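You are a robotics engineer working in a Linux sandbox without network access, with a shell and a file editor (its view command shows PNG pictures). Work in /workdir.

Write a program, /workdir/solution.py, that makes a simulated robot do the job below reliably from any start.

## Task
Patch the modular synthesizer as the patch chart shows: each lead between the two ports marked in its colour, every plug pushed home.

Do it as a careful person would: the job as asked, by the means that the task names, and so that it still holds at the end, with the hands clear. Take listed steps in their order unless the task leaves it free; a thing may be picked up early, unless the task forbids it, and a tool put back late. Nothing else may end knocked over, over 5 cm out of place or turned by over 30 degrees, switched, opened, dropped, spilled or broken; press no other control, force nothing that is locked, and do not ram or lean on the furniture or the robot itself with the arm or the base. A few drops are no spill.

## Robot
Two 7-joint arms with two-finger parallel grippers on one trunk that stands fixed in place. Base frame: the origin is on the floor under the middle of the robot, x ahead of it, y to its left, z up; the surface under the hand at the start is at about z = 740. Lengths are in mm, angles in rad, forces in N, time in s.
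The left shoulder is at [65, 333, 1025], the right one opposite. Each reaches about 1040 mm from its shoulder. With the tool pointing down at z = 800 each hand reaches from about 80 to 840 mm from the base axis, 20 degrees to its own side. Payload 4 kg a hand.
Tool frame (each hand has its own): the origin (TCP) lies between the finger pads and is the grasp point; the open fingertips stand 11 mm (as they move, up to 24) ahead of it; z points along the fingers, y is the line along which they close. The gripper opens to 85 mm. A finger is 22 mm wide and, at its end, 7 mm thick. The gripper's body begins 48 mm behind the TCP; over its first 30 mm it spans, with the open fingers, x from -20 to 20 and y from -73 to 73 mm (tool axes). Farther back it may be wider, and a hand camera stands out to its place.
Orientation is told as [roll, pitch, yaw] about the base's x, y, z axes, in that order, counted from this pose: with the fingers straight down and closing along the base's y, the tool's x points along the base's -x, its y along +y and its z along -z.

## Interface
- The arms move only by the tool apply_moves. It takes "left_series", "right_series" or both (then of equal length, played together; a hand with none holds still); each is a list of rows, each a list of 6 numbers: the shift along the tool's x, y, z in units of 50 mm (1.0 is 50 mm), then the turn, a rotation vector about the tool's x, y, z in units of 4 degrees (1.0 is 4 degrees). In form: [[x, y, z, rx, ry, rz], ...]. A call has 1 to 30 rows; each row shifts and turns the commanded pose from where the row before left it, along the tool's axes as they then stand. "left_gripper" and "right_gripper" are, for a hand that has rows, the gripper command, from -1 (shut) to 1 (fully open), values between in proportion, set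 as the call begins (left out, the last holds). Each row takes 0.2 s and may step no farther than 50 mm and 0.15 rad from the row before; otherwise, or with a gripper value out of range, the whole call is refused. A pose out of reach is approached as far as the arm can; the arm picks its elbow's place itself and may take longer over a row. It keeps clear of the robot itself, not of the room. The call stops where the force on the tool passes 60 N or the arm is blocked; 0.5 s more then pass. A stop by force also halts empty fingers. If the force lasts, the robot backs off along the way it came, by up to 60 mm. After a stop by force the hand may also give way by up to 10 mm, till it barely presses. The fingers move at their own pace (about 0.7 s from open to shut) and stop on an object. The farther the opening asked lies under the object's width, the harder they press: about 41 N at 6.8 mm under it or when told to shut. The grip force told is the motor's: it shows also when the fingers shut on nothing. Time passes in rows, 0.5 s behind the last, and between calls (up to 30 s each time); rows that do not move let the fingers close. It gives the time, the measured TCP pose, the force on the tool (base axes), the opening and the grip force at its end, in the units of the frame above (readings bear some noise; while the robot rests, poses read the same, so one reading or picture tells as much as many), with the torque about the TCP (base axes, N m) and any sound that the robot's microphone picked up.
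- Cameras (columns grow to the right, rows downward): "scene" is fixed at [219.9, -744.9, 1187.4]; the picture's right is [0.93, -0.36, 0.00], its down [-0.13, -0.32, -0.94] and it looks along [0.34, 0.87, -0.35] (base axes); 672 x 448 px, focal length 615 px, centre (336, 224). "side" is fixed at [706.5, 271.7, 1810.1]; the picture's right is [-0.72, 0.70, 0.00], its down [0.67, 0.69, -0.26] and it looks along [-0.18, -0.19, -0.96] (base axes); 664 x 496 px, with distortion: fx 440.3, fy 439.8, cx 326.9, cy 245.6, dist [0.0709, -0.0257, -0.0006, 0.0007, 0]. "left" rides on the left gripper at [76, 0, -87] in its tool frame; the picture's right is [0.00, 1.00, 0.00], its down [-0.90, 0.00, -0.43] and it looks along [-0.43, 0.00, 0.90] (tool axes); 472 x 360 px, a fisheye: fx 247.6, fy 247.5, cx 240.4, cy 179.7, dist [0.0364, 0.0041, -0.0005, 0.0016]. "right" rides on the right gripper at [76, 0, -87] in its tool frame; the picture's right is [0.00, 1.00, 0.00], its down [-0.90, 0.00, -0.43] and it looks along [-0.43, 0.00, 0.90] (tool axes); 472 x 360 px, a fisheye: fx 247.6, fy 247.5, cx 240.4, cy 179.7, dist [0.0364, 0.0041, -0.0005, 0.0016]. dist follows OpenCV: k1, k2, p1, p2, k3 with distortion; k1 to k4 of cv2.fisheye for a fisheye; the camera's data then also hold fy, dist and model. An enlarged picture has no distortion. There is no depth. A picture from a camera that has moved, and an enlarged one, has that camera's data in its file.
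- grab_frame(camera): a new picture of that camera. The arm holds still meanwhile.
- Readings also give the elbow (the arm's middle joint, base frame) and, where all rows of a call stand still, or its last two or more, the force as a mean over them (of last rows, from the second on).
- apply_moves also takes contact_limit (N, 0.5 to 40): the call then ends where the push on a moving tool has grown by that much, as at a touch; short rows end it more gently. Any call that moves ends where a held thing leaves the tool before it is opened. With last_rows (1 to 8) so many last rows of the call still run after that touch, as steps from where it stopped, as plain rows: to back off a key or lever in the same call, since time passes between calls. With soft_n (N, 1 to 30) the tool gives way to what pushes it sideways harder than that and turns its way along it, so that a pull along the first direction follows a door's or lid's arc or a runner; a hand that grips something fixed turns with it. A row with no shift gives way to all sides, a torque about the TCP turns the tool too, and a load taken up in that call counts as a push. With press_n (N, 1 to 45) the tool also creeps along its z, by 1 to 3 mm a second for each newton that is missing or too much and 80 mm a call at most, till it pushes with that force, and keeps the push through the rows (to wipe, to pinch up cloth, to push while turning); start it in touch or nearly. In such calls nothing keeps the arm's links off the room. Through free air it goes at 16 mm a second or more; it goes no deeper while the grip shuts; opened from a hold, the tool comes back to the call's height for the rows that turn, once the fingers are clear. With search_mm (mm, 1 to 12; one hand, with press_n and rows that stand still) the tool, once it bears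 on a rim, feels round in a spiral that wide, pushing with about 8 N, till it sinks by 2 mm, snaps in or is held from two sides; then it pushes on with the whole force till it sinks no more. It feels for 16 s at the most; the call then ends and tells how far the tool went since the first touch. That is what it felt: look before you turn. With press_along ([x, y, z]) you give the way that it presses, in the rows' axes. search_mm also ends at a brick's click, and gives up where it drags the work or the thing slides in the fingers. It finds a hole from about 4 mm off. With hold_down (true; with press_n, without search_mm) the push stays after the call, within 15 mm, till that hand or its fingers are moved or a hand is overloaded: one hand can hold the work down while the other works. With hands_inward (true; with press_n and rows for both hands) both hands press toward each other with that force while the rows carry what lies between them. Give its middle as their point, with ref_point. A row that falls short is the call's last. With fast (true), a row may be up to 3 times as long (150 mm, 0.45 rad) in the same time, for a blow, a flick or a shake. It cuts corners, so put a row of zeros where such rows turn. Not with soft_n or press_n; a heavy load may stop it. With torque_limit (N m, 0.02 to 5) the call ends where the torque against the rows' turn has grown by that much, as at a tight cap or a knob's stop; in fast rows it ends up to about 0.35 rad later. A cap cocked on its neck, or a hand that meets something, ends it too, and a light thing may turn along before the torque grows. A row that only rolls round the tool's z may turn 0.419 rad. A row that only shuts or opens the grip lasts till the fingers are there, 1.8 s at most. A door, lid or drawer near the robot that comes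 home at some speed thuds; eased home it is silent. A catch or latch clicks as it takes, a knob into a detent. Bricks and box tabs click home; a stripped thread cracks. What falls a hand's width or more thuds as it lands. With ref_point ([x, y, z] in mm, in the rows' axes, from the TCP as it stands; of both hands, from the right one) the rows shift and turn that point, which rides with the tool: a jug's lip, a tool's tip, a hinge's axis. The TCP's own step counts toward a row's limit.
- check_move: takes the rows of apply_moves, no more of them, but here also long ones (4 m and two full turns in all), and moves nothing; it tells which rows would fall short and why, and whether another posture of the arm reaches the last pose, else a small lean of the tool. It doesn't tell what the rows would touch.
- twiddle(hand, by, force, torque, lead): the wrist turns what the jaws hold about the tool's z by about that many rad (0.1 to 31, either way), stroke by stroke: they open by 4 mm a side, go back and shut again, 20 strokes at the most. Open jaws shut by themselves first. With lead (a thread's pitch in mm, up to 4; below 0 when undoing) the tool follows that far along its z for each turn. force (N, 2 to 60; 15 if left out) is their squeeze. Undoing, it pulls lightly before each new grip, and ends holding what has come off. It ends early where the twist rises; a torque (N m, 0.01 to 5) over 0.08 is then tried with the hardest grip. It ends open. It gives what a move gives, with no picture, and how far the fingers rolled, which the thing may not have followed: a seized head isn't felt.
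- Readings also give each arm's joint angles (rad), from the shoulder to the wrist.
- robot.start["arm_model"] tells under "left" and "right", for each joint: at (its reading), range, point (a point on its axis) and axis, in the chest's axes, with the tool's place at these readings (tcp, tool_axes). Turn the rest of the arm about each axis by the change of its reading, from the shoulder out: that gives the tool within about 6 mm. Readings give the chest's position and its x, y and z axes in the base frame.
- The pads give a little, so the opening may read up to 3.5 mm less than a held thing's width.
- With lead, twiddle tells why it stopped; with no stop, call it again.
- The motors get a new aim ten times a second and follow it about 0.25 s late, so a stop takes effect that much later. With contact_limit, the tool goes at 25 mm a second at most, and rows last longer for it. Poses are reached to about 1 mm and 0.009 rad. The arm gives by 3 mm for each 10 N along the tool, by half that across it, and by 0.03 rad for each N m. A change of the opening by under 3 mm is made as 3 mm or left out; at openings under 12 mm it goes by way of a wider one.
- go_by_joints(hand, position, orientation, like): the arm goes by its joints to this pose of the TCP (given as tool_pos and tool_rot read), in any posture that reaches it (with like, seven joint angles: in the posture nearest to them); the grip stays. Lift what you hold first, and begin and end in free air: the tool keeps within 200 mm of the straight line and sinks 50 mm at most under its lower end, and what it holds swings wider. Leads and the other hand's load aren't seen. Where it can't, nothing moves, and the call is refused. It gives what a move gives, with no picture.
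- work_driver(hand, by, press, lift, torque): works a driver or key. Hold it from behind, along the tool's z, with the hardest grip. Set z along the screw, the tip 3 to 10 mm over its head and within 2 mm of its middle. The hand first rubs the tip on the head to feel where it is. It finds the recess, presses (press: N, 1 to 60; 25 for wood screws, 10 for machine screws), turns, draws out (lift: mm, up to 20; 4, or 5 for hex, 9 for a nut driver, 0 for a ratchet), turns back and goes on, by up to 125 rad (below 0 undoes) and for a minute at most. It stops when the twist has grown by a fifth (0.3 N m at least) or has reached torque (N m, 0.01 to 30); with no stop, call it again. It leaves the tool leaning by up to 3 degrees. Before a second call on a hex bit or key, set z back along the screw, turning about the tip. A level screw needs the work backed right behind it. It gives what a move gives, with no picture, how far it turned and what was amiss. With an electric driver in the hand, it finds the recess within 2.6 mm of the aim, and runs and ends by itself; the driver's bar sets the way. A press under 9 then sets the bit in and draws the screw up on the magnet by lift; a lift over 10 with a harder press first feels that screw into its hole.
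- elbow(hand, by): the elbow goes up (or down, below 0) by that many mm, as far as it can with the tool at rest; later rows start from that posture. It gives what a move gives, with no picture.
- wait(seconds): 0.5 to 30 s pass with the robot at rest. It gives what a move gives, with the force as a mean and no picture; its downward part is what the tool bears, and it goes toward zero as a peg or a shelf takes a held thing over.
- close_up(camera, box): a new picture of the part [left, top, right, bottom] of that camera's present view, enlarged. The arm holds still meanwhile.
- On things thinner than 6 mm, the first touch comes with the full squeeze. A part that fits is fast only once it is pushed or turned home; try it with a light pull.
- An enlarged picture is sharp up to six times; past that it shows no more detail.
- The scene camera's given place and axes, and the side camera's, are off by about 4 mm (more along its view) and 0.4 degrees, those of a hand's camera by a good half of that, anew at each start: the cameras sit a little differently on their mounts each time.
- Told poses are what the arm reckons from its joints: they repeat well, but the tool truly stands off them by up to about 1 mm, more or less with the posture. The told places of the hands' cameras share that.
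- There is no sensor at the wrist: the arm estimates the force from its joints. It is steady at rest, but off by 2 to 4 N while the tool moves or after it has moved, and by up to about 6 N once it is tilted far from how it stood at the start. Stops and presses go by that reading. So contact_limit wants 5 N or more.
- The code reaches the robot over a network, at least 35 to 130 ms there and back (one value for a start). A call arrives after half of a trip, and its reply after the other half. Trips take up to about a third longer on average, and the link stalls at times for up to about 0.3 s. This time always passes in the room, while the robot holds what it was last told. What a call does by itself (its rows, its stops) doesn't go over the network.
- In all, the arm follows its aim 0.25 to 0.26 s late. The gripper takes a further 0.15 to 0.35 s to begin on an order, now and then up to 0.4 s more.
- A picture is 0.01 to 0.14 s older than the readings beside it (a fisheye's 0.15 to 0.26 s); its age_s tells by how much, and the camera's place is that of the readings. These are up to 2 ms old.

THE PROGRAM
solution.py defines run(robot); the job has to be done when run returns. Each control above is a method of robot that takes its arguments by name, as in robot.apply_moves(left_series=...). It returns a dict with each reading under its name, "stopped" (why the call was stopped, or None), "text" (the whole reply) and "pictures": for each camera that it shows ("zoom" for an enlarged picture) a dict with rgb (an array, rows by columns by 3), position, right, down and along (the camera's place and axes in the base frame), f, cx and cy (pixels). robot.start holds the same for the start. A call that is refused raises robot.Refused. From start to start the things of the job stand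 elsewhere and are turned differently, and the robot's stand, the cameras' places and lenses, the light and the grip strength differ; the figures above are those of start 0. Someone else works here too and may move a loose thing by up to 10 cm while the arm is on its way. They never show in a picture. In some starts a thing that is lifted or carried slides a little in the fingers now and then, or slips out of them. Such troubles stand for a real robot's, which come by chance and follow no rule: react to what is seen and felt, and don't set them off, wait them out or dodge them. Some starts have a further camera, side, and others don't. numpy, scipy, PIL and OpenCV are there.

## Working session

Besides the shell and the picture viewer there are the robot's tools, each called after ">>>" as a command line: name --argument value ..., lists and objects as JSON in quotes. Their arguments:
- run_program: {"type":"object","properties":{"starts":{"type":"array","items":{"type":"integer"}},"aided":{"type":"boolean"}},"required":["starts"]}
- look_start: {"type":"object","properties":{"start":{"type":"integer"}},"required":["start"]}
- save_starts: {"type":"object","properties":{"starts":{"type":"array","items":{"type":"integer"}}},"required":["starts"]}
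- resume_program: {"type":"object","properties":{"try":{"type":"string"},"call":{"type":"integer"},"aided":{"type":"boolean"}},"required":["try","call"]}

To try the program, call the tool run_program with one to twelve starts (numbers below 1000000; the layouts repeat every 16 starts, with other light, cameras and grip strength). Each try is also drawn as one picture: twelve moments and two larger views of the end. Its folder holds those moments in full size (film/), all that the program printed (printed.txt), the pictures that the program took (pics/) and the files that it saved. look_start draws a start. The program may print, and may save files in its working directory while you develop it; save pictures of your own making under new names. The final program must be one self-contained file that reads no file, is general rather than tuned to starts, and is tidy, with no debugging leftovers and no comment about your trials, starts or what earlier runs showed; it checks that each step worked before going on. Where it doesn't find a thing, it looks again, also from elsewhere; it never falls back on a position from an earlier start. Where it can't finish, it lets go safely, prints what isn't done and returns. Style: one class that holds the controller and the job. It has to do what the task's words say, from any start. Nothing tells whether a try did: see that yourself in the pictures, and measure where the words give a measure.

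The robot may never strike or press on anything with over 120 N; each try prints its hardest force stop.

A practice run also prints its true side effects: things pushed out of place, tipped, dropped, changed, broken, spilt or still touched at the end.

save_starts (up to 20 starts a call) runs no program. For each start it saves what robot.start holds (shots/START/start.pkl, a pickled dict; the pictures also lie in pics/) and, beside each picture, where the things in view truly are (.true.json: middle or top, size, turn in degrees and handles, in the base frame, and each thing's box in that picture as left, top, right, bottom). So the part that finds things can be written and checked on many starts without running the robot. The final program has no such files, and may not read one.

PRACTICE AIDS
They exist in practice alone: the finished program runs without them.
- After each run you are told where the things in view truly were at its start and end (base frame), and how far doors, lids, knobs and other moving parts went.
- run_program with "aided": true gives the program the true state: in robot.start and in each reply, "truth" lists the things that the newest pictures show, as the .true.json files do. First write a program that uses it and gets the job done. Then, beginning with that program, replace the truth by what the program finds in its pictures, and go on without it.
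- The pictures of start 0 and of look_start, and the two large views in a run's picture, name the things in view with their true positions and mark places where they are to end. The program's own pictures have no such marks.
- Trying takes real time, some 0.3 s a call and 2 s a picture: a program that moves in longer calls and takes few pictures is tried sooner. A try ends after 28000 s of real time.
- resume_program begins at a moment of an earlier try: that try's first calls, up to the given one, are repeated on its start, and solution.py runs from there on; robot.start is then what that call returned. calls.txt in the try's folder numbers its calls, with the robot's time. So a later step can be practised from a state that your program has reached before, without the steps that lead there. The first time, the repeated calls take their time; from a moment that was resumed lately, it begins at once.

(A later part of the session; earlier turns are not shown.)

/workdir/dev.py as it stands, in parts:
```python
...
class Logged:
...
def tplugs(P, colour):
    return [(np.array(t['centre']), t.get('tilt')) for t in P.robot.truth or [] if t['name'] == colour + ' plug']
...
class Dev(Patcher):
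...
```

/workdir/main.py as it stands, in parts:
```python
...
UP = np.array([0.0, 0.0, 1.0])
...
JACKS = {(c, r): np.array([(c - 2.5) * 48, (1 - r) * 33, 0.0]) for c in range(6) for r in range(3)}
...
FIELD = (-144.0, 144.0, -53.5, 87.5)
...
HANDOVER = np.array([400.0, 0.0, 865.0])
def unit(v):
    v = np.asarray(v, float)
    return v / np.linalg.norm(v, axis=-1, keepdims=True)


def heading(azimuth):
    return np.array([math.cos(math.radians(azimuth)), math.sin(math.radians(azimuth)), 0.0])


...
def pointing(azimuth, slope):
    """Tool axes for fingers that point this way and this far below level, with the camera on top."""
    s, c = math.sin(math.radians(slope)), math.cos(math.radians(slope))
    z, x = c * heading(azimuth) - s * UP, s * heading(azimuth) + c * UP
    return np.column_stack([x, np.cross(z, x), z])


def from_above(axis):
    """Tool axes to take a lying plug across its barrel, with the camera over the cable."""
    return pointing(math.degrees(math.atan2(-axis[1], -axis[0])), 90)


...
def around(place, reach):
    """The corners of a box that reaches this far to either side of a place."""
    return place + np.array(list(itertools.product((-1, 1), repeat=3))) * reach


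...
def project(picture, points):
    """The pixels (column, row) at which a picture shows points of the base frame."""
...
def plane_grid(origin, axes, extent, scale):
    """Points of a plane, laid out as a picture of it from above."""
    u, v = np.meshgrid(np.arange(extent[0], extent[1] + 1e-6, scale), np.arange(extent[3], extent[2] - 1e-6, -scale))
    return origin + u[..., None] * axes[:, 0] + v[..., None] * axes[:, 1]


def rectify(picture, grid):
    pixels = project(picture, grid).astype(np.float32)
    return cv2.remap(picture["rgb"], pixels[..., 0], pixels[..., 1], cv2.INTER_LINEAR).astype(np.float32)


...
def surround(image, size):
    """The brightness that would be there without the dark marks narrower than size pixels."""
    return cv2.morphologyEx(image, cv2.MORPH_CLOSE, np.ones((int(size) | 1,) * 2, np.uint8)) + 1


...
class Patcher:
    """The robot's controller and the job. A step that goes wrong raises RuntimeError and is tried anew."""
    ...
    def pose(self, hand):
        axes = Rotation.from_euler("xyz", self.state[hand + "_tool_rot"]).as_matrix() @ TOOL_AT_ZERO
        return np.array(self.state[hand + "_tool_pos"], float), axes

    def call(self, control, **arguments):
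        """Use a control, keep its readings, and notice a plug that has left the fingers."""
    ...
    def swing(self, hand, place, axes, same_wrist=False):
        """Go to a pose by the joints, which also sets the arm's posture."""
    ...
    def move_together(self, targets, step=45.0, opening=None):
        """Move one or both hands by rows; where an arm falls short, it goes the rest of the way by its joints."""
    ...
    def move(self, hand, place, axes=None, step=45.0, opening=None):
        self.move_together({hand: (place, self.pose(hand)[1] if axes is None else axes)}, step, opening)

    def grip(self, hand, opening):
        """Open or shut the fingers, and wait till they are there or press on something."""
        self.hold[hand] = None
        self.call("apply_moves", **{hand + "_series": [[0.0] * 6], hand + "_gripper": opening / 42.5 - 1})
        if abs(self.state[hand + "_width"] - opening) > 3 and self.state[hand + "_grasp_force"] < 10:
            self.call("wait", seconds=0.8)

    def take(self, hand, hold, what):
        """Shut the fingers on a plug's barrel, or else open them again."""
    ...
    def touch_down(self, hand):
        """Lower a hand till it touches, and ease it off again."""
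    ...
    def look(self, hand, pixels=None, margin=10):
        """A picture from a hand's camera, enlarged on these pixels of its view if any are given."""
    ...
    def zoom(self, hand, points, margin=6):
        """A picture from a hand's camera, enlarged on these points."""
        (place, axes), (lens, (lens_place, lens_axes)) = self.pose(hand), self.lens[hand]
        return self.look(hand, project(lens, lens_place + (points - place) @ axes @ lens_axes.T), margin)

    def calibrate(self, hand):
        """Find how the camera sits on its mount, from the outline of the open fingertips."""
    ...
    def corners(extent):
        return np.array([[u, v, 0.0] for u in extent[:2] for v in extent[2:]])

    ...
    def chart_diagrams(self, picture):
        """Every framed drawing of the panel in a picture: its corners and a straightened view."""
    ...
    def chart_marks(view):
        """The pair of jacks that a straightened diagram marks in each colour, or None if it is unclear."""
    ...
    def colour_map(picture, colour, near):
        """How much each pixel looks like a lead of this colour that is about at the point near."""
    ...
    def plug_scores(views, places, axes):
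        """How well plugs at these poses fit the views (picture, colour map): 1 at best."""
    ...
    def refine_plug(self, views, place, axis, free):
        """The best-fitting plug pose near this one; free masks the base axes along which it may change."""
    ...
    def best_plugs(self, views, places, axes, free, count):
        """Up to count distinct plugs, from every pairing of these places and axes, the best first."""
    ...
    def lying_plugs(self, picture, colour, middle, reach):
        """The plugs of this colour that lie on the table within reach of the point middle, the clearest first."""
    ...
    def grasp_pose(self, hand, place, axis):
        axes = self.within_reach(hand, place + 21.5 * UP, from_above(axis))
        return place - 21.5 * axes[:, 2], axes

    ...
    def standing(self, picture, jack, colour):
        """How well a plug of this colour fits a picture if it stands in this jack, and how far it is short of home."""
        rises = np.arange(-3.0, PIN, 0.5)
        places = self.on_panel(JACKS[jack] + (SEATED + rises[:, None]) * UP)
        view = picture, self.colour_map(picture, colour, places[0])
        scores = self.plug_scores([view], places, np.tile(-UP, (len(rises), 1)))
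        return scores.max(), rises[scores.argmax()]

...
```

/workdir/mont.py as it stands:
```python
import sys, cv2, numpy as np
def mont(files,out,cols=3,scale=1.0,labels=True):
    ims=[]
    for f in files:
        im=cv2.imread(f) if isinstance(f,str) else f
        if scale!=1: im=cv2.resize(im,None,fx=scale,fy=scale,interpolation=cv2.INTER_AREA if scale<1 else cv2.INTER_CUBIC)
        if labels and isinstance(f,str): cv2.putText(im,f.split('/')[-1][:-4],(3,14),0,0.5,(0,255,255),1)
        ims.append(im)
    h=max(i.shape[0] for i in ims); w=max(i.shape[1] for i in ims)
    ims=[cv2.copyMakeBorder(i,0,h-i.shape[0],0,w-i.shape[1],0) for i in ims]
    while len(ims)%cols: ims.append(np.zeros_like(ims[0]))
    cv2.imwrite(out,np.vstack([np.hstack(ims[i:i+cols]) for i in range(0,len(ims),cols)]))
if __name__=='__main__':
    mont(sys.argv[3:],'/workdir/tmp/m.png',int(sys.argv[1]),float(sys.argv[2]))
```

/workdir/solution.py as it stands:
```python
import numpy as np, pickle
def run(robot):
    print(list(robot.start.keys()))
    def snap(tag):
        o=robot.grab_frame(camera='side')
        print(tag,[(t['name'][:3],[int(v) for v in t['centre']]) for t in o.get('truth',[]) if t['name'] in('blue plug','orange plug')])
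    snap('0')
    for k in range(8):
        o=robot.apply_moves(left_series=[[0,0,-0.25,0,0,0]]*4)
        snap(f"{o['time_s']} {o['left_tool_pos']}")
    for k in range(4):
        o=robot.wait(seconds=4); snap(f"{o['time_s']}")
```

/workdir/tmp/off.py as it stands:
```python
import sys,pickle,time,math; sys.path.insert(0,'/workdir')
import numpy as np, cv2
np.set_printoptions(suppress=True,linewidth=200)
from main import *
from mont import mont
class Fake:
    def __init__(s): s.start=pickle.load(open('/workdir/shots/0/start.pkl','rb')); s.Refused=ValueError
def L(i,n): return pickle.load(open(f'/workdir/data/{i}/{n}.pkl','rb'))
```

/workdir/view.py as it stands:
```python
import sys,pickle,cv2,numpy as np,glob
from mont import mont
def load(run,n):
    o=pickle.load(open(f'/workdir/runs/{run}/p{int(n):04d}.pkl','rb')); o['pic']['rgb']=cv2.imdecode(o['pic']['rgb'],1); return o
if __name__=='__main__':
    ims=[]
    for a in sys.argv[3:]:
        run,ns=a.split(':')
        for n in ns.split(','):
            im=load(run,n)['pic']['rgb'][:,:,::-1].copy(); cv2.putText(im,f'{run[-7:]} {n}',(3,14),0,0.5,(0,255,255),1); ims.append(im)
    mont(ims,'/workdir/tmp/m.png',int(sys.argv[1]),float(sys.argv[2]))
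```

```bash
cd /workdir && cat > tmp/exp1.py <<'E'

def run(robot):
    P = Dev(Logged(robot)); P.table = 740.0
    P.panel = (np.array([575., 97, 789]), np.eye(3))
    def snap(tag, colour):
        p = P.look('left'); T = [c for c, _ in tplugs(P, colour)]
        print(tag, round(P.state['time_s']), [tuple(int(v) for v in c) for c in T]); return T
    down = pointing(180, 90)
    P.move_together({"left": ([450, 300, 1080], down), "right": ([450, -150, 1080], down)})
    P.swing('left', [380, 150, 980], pointing(-80, 45)); P.calibrate('left')
    def grab(colour, place, axis):
        P.swing('left', [*place[:2], 1030], from_above(axis))
        P.move('left', place + 120 * UP, from_above(axis), opening=21)
        pl = P.lying_plugs(P.zoom('left', around(place, [70, 70, 0])), colour, place, 20)
        _, place, axis = pl[0]
        tool, axes = P.grasp_pose('left', place, axis)
        P.move('left', tool + 9 * UP, axes, step=25); P.touch_down('left'); P.take('left', 'across', 'x')
        return P.pose('left')
    def watch(tag, colour, n):
        P.move('left', P.pose('left')[0] + 200 * UP)
        for k in range(n):
            snap(tag, colour); P.call('wait', seconds=4)
    t, a = grab('red', np.array([481., 329, 744.5]), heading(-61)); P.grip('left', 21); watch('grip+release', 'red', 4)
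    t, a = grab('red', np.array([481., 329, 744.5]), heading(-61)); P.move('left', t + [-40, -20, 1], a, step=10); P.grip('left', 21); watch('shifted', 'red', 4)
    t, a = grab('blue', np.array([569., 322, 744.5]), heading(-88)); P.move('left', t + [0, 0, 80], a, step=10); P.grip('left', 21); watch('dropped', 'blue', 8)
E
cat main.py dev.py tmp/exp1.py > solution.py
```

```text
(no output)
```

>>> run_program --starts '[0]' --aided true

```text
start 0: the program ran to its end; ended at 138 s after 67 calls; force stops 0; side effects: none; picture: runs/025_start0/film.png
truly, at the start (base frame, mm): red lead middle [454.0, 420.0, 742.0]; red plug middle [481.0, 329.0, 744.0], turned 65.0 degrees; red plug middle [516.0, 348.0, 744.0], turned 172.0 degrees; yellow lead middle [516.0, -204.0, 742.0]; yellow plug middle [447.0, -138.0, 744.0], turned -171.0 degrees; yellow plug middle [480.0, -116.0, 744.0], turned 61.0 degrees; blue lead middle [588.0, 416.0, 742.0]; blue plug middle [570.0, 322.0, 744.0], turned 38.0 degrees; blue plug middle [610.0, 323.0, 744.0], turned 145.0 degrees; green lead middle [624.0, -214.0, 742.0]; green plug middle [604.0, -120.0, 744.0], turned 155.0 degrees; green plug middle [644.0, -120.0, 744.0], turned 27.0 degrees; orange lead middle [664.0, 402.0, 742.0]; orange plug middle [644.0, 309.0, 744.0], turned 43.0 degrees; orange plug middle [684.0, 309.0, 744.0], turned 136.0 degrees; purple lead middle [750.0, -247.0, 742.0]
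truly, at the end (base frame, mm): red lead middle [434.0, 409.0, 742.0]; red plug middle [438.0, 307.0, 744.0], turned 33.0 degrees; red plug middle [523.0, 353.0, 744.0], turned 65.0 degrees; yellow lead middle [516.0, -204.0, 742.0]; yellow plug middle [447.0, -138.0, 744.0], turned -171.0 degrees; yellow plug middle [480.0, -116.0, 744.0], turned 61.0 degrees; blue lead middle [573.0, 413.0, 742.0]; blue plug middle [542.0, 318.0, 744.0], turned -3.0 degrees; blue plug middle [610.0, 322.0, 745.0], turned 36.0 degrees; green lead middle [624.0, -214.0, 742.0]; green plug middle [604.0, -120.0, 744.0], turned 155.0 degrees; green plug middle [644.0, -120.0, 744.0], turned 27.0 degrees; orange lead middle [664.0, 402.0, 742.0]; orange plug middle [644.0, 309.0, 744.0], turned 43.0 degrees; orange plug middle [684.0, 309.0, 744.0], turned 136.0 degrees; purple lead middle [750.0, -247.0, 742.0]
grip+release 30 [(482, 329, 745), (516, 348, 744)]
grip+release 35 [(482, 329, 745), (516, 348, 744)]
grip+release 39 [(482, 329, 745), (516, 348, 744)]
grip+release 44 [(482, 329, 745), (516, 348, 744)]
shifted 65 [(438, 307, 744), (523, 353, 745)]
shifted 69 [(438, 307, 744), (523, 353, 745)]
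shifted 74 [(438, 307, 744), (523, 353, 745)]
shifted 79 [(438, 307, 744), (523, 353, 745)]
dropped 101 [(542, 318, 744), (610, 322, 745)]
dropped 106 [(542, 318, 744), (610, 322, 745)]
dropped 111 [(542, 318, 744), (610, 322, 745)]
dropped 115 [(542, 318, 744), (610, 322, 745)]
dropped 120 [(542, 318, 744), (610, 322, 745)]
dropped 124 [(542, 318, 744), (610, 322, 745)]
dropped 129 [(542, 318, 744), (610, 322, 745)]
dropped 134 [(542, 318, 744), (610, 322, 745)]
```

```bash
cd /workdir && grep -n -A16 'STEP purple' runs/023_start52/log.txt | head -24 | cut -c1-210; python3 - <<'E'
import glob,re,numpy as np
for r in sorted(glob.glob('runs/02[23]*')):
    L=open(r+'/log.txt').read().split('\n'); z=[]; tb=None
    for i,l in enumerate(L):
        if l.startswith('## panel'): tb=float(re.search(r'\[(.*?)\]',l).group(1).split()[2])-49.3
        if ' n12 ' in l and ' n12 ' not in L[i+1] and 'changed by as' in l and 'w2' in l: z.append(l.split('|')[1][0]+'%.1f'%(float(re.search(r'\[(.*?)\]',l).group(1).split()[2])-tb))
    print(r,round(tb,1),z)
E
```

```text
308:## STEP purple {'left': None, 'right': None}
309-239 t461 go_by |r n0 [576.8  -3.7 928.7] w19.9 F[-0. -0.  0.] q[ 0.9  0.5  0.3  2.1 -0.  -0.4 -0.2] el[ 206. -167. 1384.] 
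310-240 t464 go_by |r n0 [549.5 -59.5 958.2] w19.9 F[ 0. -1. -0.] q[ 0.6  0.4  0.4  2.2  0.9 -0.6 -0.6] el[ 205. -239. 1409.] 
311-241 t467 go_by |r n0 [ 526.3 -107.   984.2] w19.9 F[ 1. -0. -2.] q[ 0.3  0.4  0.4  2.2  1.5 -0.9 -0.8] el[ 206. -283. 1417.] 
312-242 t471 go_by |r n0 [ 449.8 -264.6 1069.7] w19.9 F[ 0. -0.  1.] q[ 1.   0.3  1.3  1.6  2.7 -1.5 -1.4] el[ 145. -223. 1423.] 
313-243 t479 go_by |r n0 [ 582.8 -118.3 1029.8] w19.9 F[ 0. -0.  0.] q[ 0.7  0.7  0.6  1.   2.8 -1.5  1.3] el[ 272. -168. 1351.] 
314-244 t481 apply |r n6 [ 582.  -118.7  866.4] w19.9 F[ 0. -1.  1.] q[ 0.7  0.8  0.6  1.3  2.7 -1.1  1.4] el[ 301. -141. 1314.] 
315-245 close_up {'camera': 'right', 'box': [139, 59, 323, 233]}
316-## lying purple 60 0.90 [ 621.7 -121.8  744.8] no truth; 0.82 [ 582.  -115.1  744.8] no truth;
317-246 t482 apply |r n2 [ 622.2 -121.9  866.4] w19.9 F[ 1. -0.  0.] q[ 0.6  0.9  0.6  1.2  2.7 -1.2  1.3] el[ 330. -145. 1289.] 
318-247 close_up {'camera': 'right', 'box': [140, 59, 324, 233]}
319-## lying purple 20 0.90 [ 621.8 -122.7  744.8] no truth;
320-248 t484 apply |r n6 [ 621.6 -122.9  774.7] w19.9 F[1. 0. 2.] q[ 0.6  1.   0.5  1.3  2.6 -1.   1.4] el[ 355. -132. 1250.] 
321-249 t486 apply |r n12 [ 622.2 -122.8  770.1] w19.9 F[ 1. -0.  4.] q[ 0.6  1.   0.5  1.3  2.6 -1.   1.4] el[ 357. -131. 1247.] stopped in row 7 (right hand): the force on the tool changed by as much as was a
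322-250 t488 apply |r n12 [ 622.3 -122.9  770. ] w19.9 F[ 1. -0.  3.] q[ 0.6  1.   0.5  1.3  2.6 -1.   1.4] el[ 357. -131. 1247.] stopped in row 5 (right hand): the force on the tool changed by as much as was a
323-251 t489 apply |r n2 [ 622.  -122.8  771.5] w19.9 F[1. 0. 1.] q[ 0.6  1.   0.5  1.3  2.6 -1.   1.4] el[ 356. -131. 1248.] 
324-252 t490 apply |r n1 [ 622.8 -122.5  774.6] w0.0 F[ 0. -0.  6.] q[ 0.6  1.   0.5  1.3  2.6 -1.   1.4] el[ 354. -131. 1250.] 
--
327:## STEP purple {'left': None, 'right': None}
328-254 t493 apply |r n3 [ 621.2 -122.1  813.1] w19.9 F[ 1. -0.  0.] q[ 0.6  0.9  0.6  1.2  2.6 -1.1  1.4] el[ 342. -136. 1270.] 
329-255 t496 apply |r n13 [ 622.3 -122.4 1031. ] w19.9 F[ 0. -1.  0.] q[ 0.6  0.8  0.6  0.8  2.7 -1.6  1.3] el[ 314. -172. 1321.] 
330-256 t504 go_by |r n0 [ 450.  -264.5 1069.9] w19.9 F[ 2. -1.  1.] q[ 1.   0.3  1.3  1.6  2.7 -1.4 -1.4] el[ 144. -223. 1423.] 
331-257 t507 go_by |l n0 [ 633.3  344.  1019.9] w19.5 F[-2. -1.  2.] q[ 0.3  0.7  0.7  1.   2.7 -1.5 -1.3] el[ 330.  263. 1341.] 
332-258 grab_frame {'camera': 'left'}
runs/022_start0 739.2 ['l27.1', 'r25.4', 'l27.7', 'r25.2', 'l27.7', 'r25.2', 'l28.2']
runs/022_start11 740.4 ['l23.7', 'r24.0', 'l23.6', 'r23.7', 'l23.5', 'r23.6', 'l26.2']
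runs/022_start6 741.6 ['l23.5', 'r21.6', 'l23.6', 'r22.5', 'l31.7', 'l35.3', 'l34.8', 'l36.5']
runs/022_start9 740.5 ['l23.3', 'r23.7', 'l23.6', 'r24.9', 'l23.6', 'r23.8', 'l24.4']
runs/023_start52 740.3 ['l23.9', 'r39.5', 'r39.9', 'r39.9', 'r40.0', 'r40.0']
runs/023_start54 740.0 ['l27.1', 'l24.3', 'r24.0', 'r24.0', 'r23.9']
runs/023_start59 740.3 ['l27.1', 'l23.8', 'r24.6']
runs/023_start60 740.2 ['l23.8', 'r24.5']
```

```bash
cd /workdir && python3 - <<'E'
from view import *
ims=[load(r,n)['pic']['rgb'][:,:,::-1].copy() for r,n in (('023_start52',245),('023_start52',247))]
import glob
fs=sorted(glob.glob('runs/023_start52/p0[23]*.pkl')); print([f[-8:-4] for f in fs][10:50])
for n in (261,262,276): 
    try: ims.append(load('023_start52',n)['pic']['rgb'][:,:,::-1].copy())
    except Exception as e: print(e)
ims.append(cv2.resize(cv2.imread('runs/023_start59/film/'+sorted(__import__('os').listdir('runs/023_start59/film'))[-1]),(520,347)))
mont(ims,'tmp/m.png',3,1.0)
E
```

```text
['0261', '0262', '0265', '0269', '0272', '0273', '0276', '0286', '0289', '0290', '0293', '0304', '0307', '0308', '0311', '0321', '0324', '0325', '0328', '0338', '0341', '0342', '0345', '0355', '0358', '0359', '0362', '0372', '0375', '0376', '0379', '0390']
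```

View /workdir/tmp/m.png

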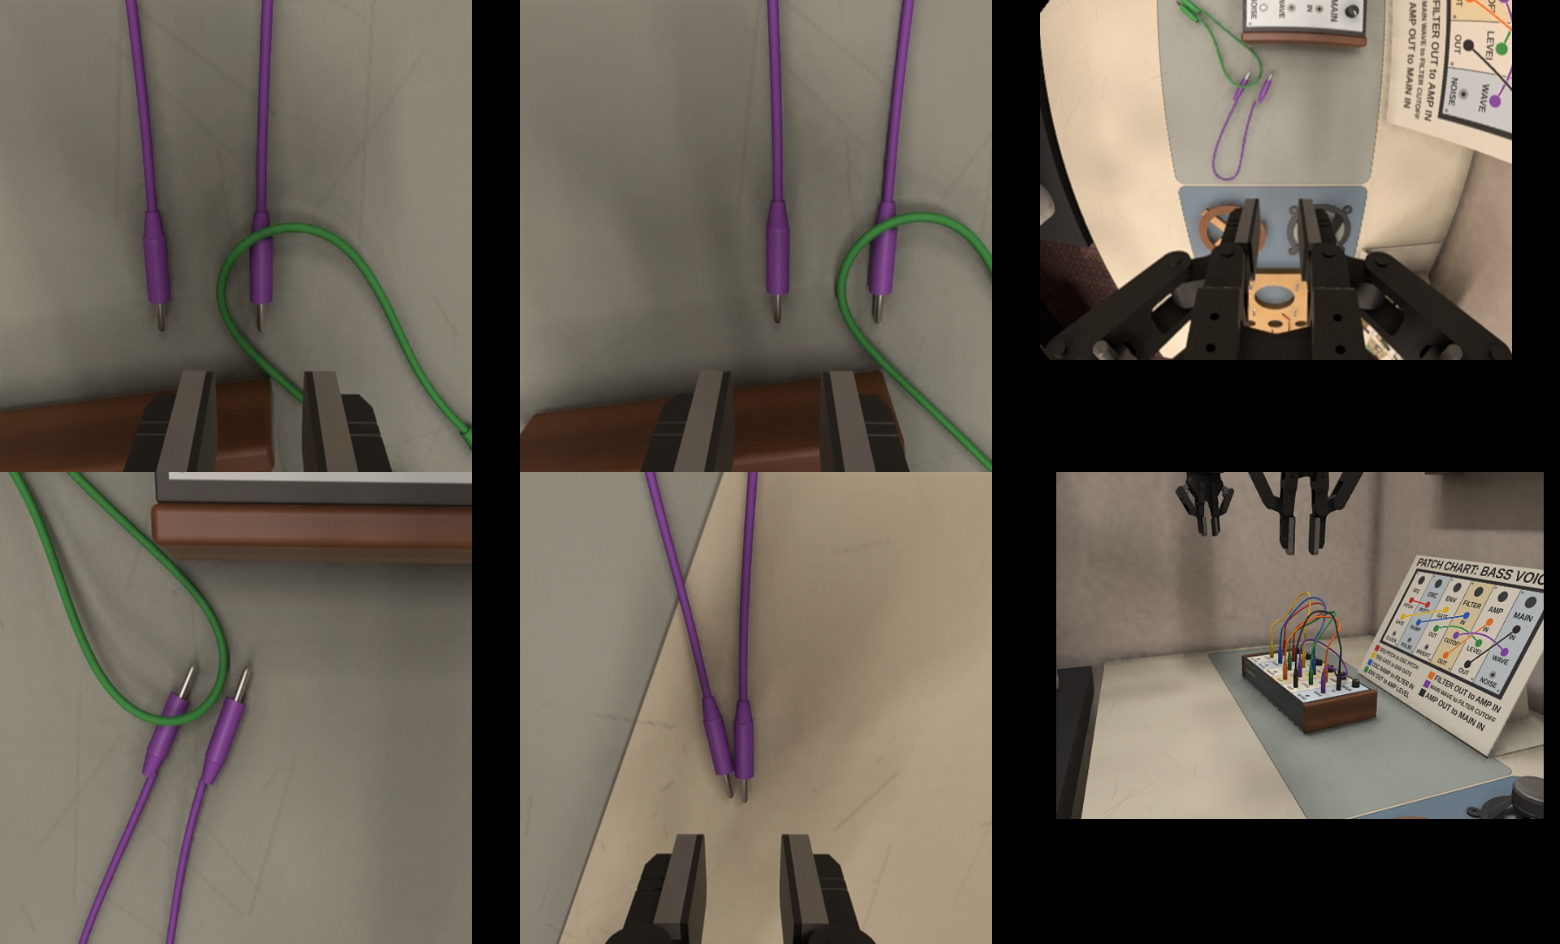

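```bash
cd /workdir/tmp && cat > wall.py <<'E'
from off import *
import glob,re
sys.path.insert(0,'/workdir')
from view import load
lay=pickle.load(open('lay.pkl','rb'))
ims=[]
def wall(p,cy,table=740):
    g=plane_grid(np.array([p['position'][0],cy,table]),np.eye(3),(-300,300,250,520),1.0)
    v=np.log(rectify(p,g).mean(2)+5)
    dark=np.median(surround(v,15)-1-v,axis=1)
    k=dark.argmax(); o=np.sort(np.where(abs(np.arange(len(dark))-k)>8,dark,0))[-1]
    return g[k,0,1],dark[k],o,v
for r in sorted(glob.glob('/workdir/runs/02[23]*')):
    r=r.split('/')[-1]; t=open(f'/workdir/runs/{r}/log.txt').read().split('\n')
    n=[int(t[i-1].split()[0]) for i,l in enumerate(t) if l.startswith('## lying') and ' 290 ' in l][0]
    o=load(r,n); y,a,b,v=wall(o['pic'],o['panel'][0][1]); print(r,round(y),round(y-o['panel'][0][1]),round(a,2),round(b,2)); ims.append(np.dstack([np.clip((v-2)*70,0,255).astype(np.uint8)]*3))
for i in range(16):
    for n in ('L0','La'):
        y,a,b,v=wall(L(i,n)['pic'],lay[i][0][0][1]); print(i,n,round(y),round(y-lay[i][0][0][1]),round(a,2),round(b,2),end=' | ')
    print()
mont(ims,'m.png',2,1)
E
python3 wall.py; cat > chartfit.py <<'E'
from off import *
import glob
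from view import load
P=Patcher(Fake())
for r in sorted(glob.glob('/workdir/runs/02[23]*')):
    r=r.split('/')[-1]; views=[]
    for f in sorted(glob.glob(f'/workdir/runs/{r}/p00[012]*.pkl')):
        o=load(r,int(f[-8:-4])); p=o['pic']
        if p.get('model')!='fisheye':
            for q,v in P.chart_diagrams(p):
                if P.chart_marks(v): views.append((p,q)); panel=o['panel']
    c=Patcher.corners(FIELD)[[1,3,2,0]]
    def pts(x): return x[:3]+x[5]*c@np.column_stack([heading(x[3]-90),-pointing(x[3],x[4])[:,2]*[-1,-1,1],UP]).T
    f=least_squares(lambda x:np.ravel([project(p,pts(x))-q for p,q in views]),[*(panel[0]+[250,0,100]),0,60,1.2])
    print(r,len(views),f.x.round(2),abs(f.fun).max().round(1),(f.x[:3]-panel[0]).round())
E
python3 chartfit.py
```

```text
022_start0 2 [851.39  91.25 890.32   0.81  60.16   1.2 ] 2.5 [281.  -2. 102.]
022_start11 2 [848.91 -31.44 879.86   0.6   59.34   1.23] 2.4 [ 272. -129.   90.]
022_start6 2 [918.11  79.32 883.46  -2.4   60.41   1.21] 1.2 [266. -26.  93.]
022_start9 2 [921.37 138.41 880.24   0.09  59.97   1.23] 1.6 [235. -45.  90.]
023_start52 2 [878.68  33.92 878.01   0.71  59.97   1.24] 2.0 [226. -58.  88.]
023_start54 2 [919.55  77.1  880.19  -2.52  60.19   1.21] 1.2 [270. -28.  91.]
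023_start59 2 [853.85 -33.64 876.62  -0.16  60.     1.24] 1.1 [ 276. -133.   87.]
023_start60 2 [886.86  81.14 882.04   1.49  60.17   1.21] 1.5 [264. -50.  93.]Traceback (most recent call last):
  File "/workdir/tmp/wall.py", line 15, in <module>
    n=[int(t[i-1].split()[0]) for i,l in enumerate(t) if l.startswith('## lying') and ' 290 ' in l][0]
       ~~~^^^^^^^^^^^^^^^^^^^
ValueError: invalid literal for int() with base 10: '##'
```

View /workdir/tmp/m.png

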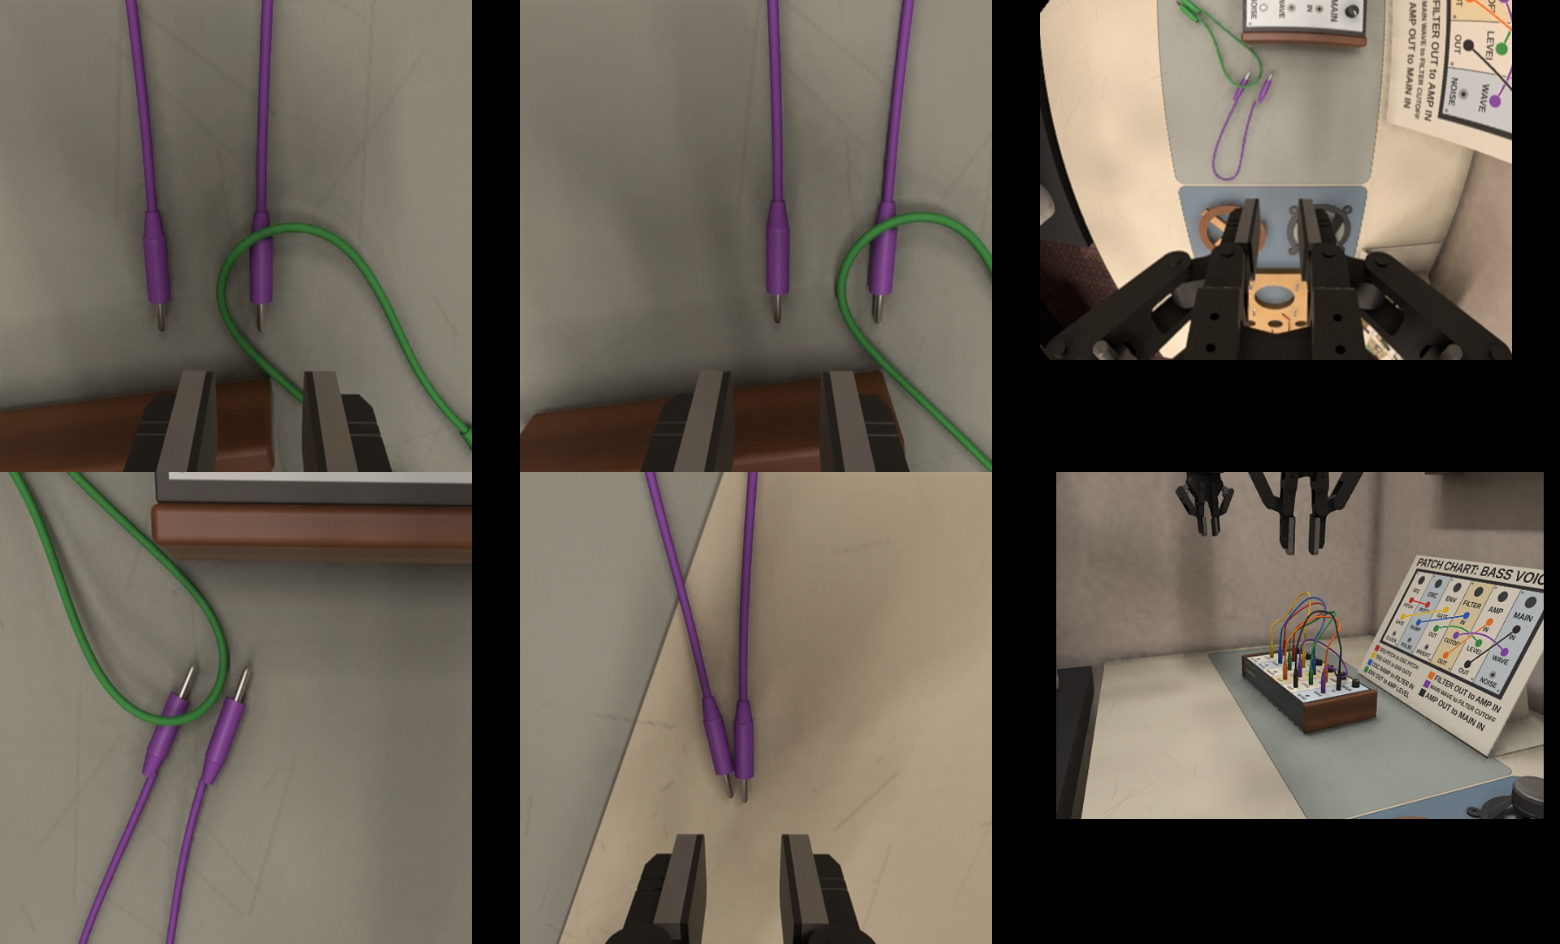

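```bash
cd /workdir/tmp && sed -i "s/n=\[int(t\[i-1\].split()\[0\]) for i,l in enumerate(t) if l.startswith('## lying') and ' 290 ' in l\]\[0\]/n=[int(t[i-1].split()[0]) for i,l in enumerate(t) if l.startswith('## lying') and ' 290 ' in l and 'grab' in t[i-1]][0]/" wall.py && python3 wall.py
```

```text
022_start0 494 400 0.18 0.1
022_start11 499 401 0.23 0.1
022_start6 500 395 0.24 0.2
022_start9 572 388 0.15 0.13
023_start52 500 408 0.14 0.06
023_start54 500 395 0.18 0.15
023_start59 499 400 0.18 0.07
023_start60 549 417 0.24 0.11
0 L0 494 397 0.5 0.17 | 0 La 494 397 0.73 0.01 | 
1 L0 498 400 0.4 0.12 | 1 La 497 399 0.62 0.01 | 
2 L0 496 406 0.42 0.14 | 2 La 496 406 0.75 0.01 | 
3 L0 496 403 0.4 0.11 | 3 La 495 402 0.74 0.01 | 
4 L0 500 410 0.32 0.08 | 4 La 498 408 0.57 0.01 | 
5 L0 497 401 0.4 0.1 | 5 La 496 400 0.78 0.01 | 
6 L0 499 396 0.45 0.16 | 6 La 498 395 0.78 0.01 | 
7 L0 498 396 0.44 0.17 | 7 La 498 396 0.68 0.01 | 
8 L0 495 412 0.38 0.1 | 8 La 495 412 0.78 0.01 | 
9 L0 436 250 0.03 0.02 | 9 La 543 357 0.01 0.01 | 
10 L0 495 406 0.4 0.1 | 10 La 495 406 0.49 0.01 | 
11 L0 500 401 0.38 0.12 | 11 La 499 400 0.75 0.01 | 
12 L0 383 250 0.02 0.01 | 12 La 548 415 0.63 0.01 | 
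13 L0 418 279 0.01 0.01 | 13 La 551 412 0.73 0.0 | 
14 L0 498 410 0.39 0.07 | 14 La 497 409 0.75 0.01 | 
15 L0 497 407 0.31 0.07 | 15 La 495 405 0.52 0.0 | 
```

View /workdir/tmp/m.png

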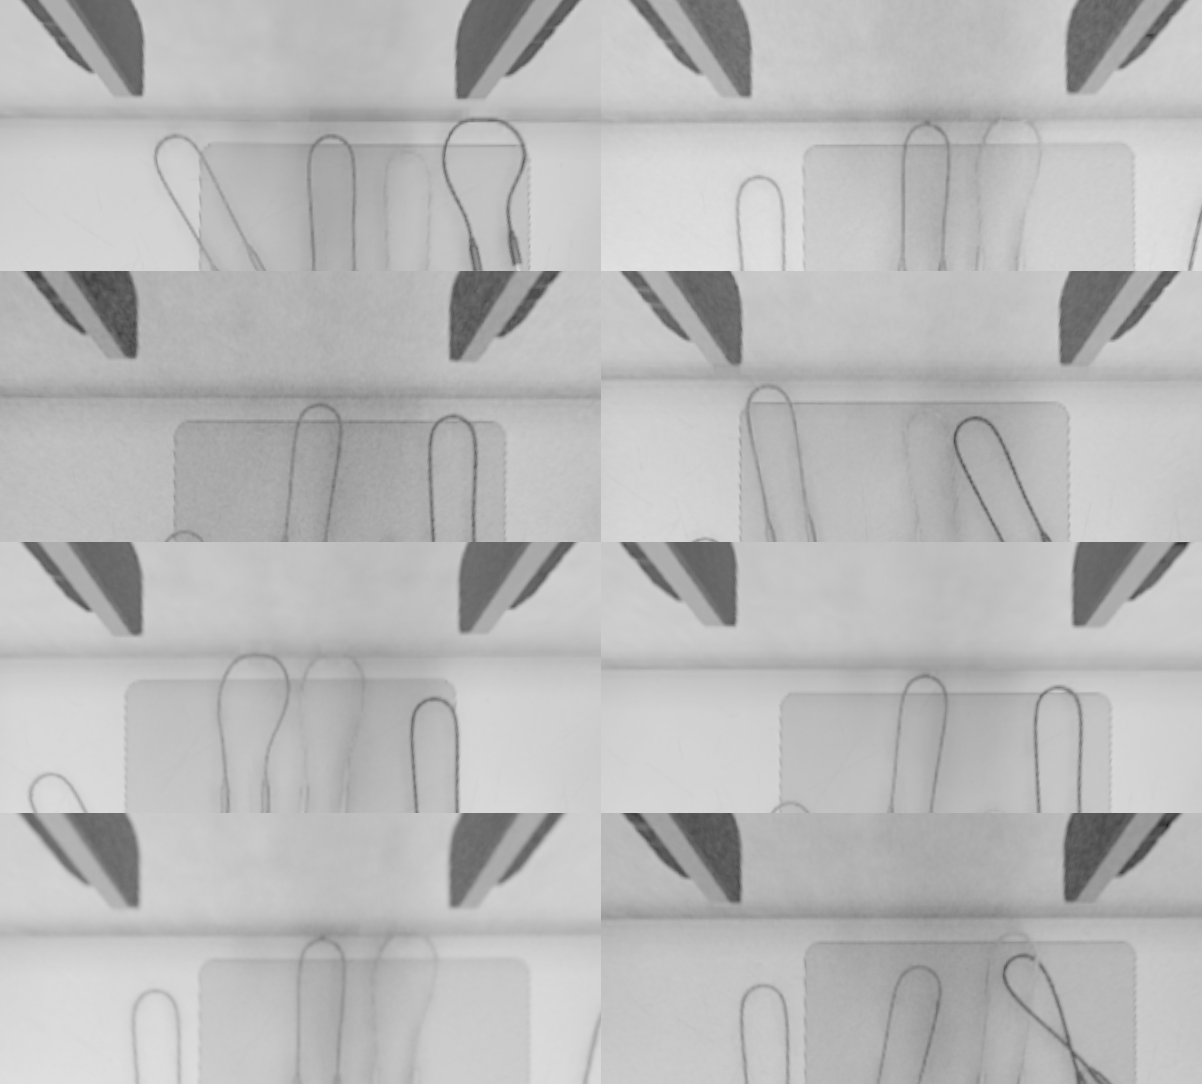

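```bash
cd /workdir && cp main.py tmp/main_023.py && cd tmp && cat > t3.py <<'E'
from off import *
import glob,re
from view import load
P=Patcher(Fake())
# chart outline
r='023_start54'; x=np.array([919.55,77.1,880.19,-2.52,60.19,1.21]); ims=[]
def pts(c,x): return x[:3]+x[5]*c@np.column_stack([heading(x[3]-90),pointing(x[3],-x[4])[:,2],UP]).T
for r,x,ns in(('023_start54',x,(18,24,31)),('023_start60',np.array([886.86,81.14,882.04,1.49,60.17,1.21]),(452,))):
  for n in ns:
    p=load(r,n)['pic']; im=p['rgb'][:,:,::-1].copy()
    g=plane_grid(np.zeros(3),np.eye(3),(-170,170,-135,135),5.); e=np.vstack([g[0],g[-1],g[:,0],g[:,-1]])
    for u in project(p,pts(e,x)): cv2.circle(im,tuple(int(v) for v in u),1,(0,0,255),-1)
    ims.append(im)
mont(ims,'m.png',2,1.4)
# tilted plug
for ns in ((333,335,337),(384,386,388)):
    try:
        vs=[]
        for n in ns:
            o=load('023_start54',n); vs.append((o['pic'],P.colour_map(o['pic'],'orange',HANDOVER)))
    except Exception as e: print(e); continue
    span=np.arange(-45,45,2.5); places=HANDOVER+np.stack(np.meshgrid(span,span,span),-1).reshape(-1,3)
    axes=[-UP]+[unit(l*heading(a)-UP) for l in (0.25,0.6) for a in range(0,360,45)]
    t=time.time(); pl=P.best_plugs(vs[:2],places,axes,np.ones(3),1); print(pl,time.time()-t,[t['centre'] for t in o['truth'] if t['name']=='orange plug'])
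    print(P.refine_plug(vs,*pl[0][1:],np.ones(3)),[P.plug_scores([v],pl[0][1][None],pl[0][2][None]) for v in vs])
# null scores of standing
null=[]
for r in ('023_start59','023_start60'):
    t=open(f'/workdir/runs/{r}/log.txt').read().split('\n')
    for i,l in enumerate(t):
        if l.startswith('## standing') and 'close_up' in t[i-1] and not t[i+1].startswith('## standing'):
            o=load(r,int(t[i-1].split()[0])); P.panel=o['panel']; j=eval(l[12:18]); c=l.split()[4]
            null+=[(round(P.standing(o['pic'],k,c)[0],2),c) for k in JACKS if k!=j and abs(k[0]-j[0])<1]
print(sorted(null)[::-1][:14])
E
ls ../runs/023_start54/p03[2-9]*.pkl | sed 's/.*p0//; s/.pkl//' | tr '\n' ' '; python3 t3.py; python3 -c "
import pickle;s=pickle.load(open('/workdir/shots/0/start.pkl','rb'));print(s['arm_model']['left']['range'])"
```

```text
321 333 335 337 339 341 343 345 351 353 355 357 374 386 388 390 392 394 396 398 [(np.float64(0.9137324596016468), array([380.33420439,  -4.2375428 , 883.53730441]), array([ 0.42808394, -0.19114396, -0.88329391]))] 0.1047816276550293 [[400.0, -85.0, 1144.0], [381.0, -5.0, 882.0]]
(np.float64(0.838444250380294), array([380.47119809,  -4.33461971, 883.71230607]), array([ 0.43195747, -0.17886791, -0.88397908])) [array([0.89917816]), array([0.92828676]), array([0.63779508])]
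[Errno 2] No such file or directory: '/workdir/runs/023_start54/p0384.pkl'
[(np.float64(0.45), 'black'), (np.float64(0.35), 'purple'), (np.float64(0.26), 'black'), (np.float64(0.26), 'black'), (np.float64(0.22), 'black'), (np.float64(0.11), 'green'), (np.float64(0.09), 'yellow'), (np.float64(0.07), 'blue'), (np.float64(0.06), 'blue'), (np.float64(0.0), 'yellow'), (np.float64(0.0), 'yellow'), (np.float64(0.0), 'yellow'), (np.float64(0.0), 'yellow'), (np.float64(0.0), 'yellow')]
[[-3.05433, 3.05433], [-2.19911, 2.19911], [-3.05433, 3.05433], [0.03491, 2.53073], [-3.05433, 3.05433], [-2.04204, 2.04204], [-3.05433, 3.05433]]
```

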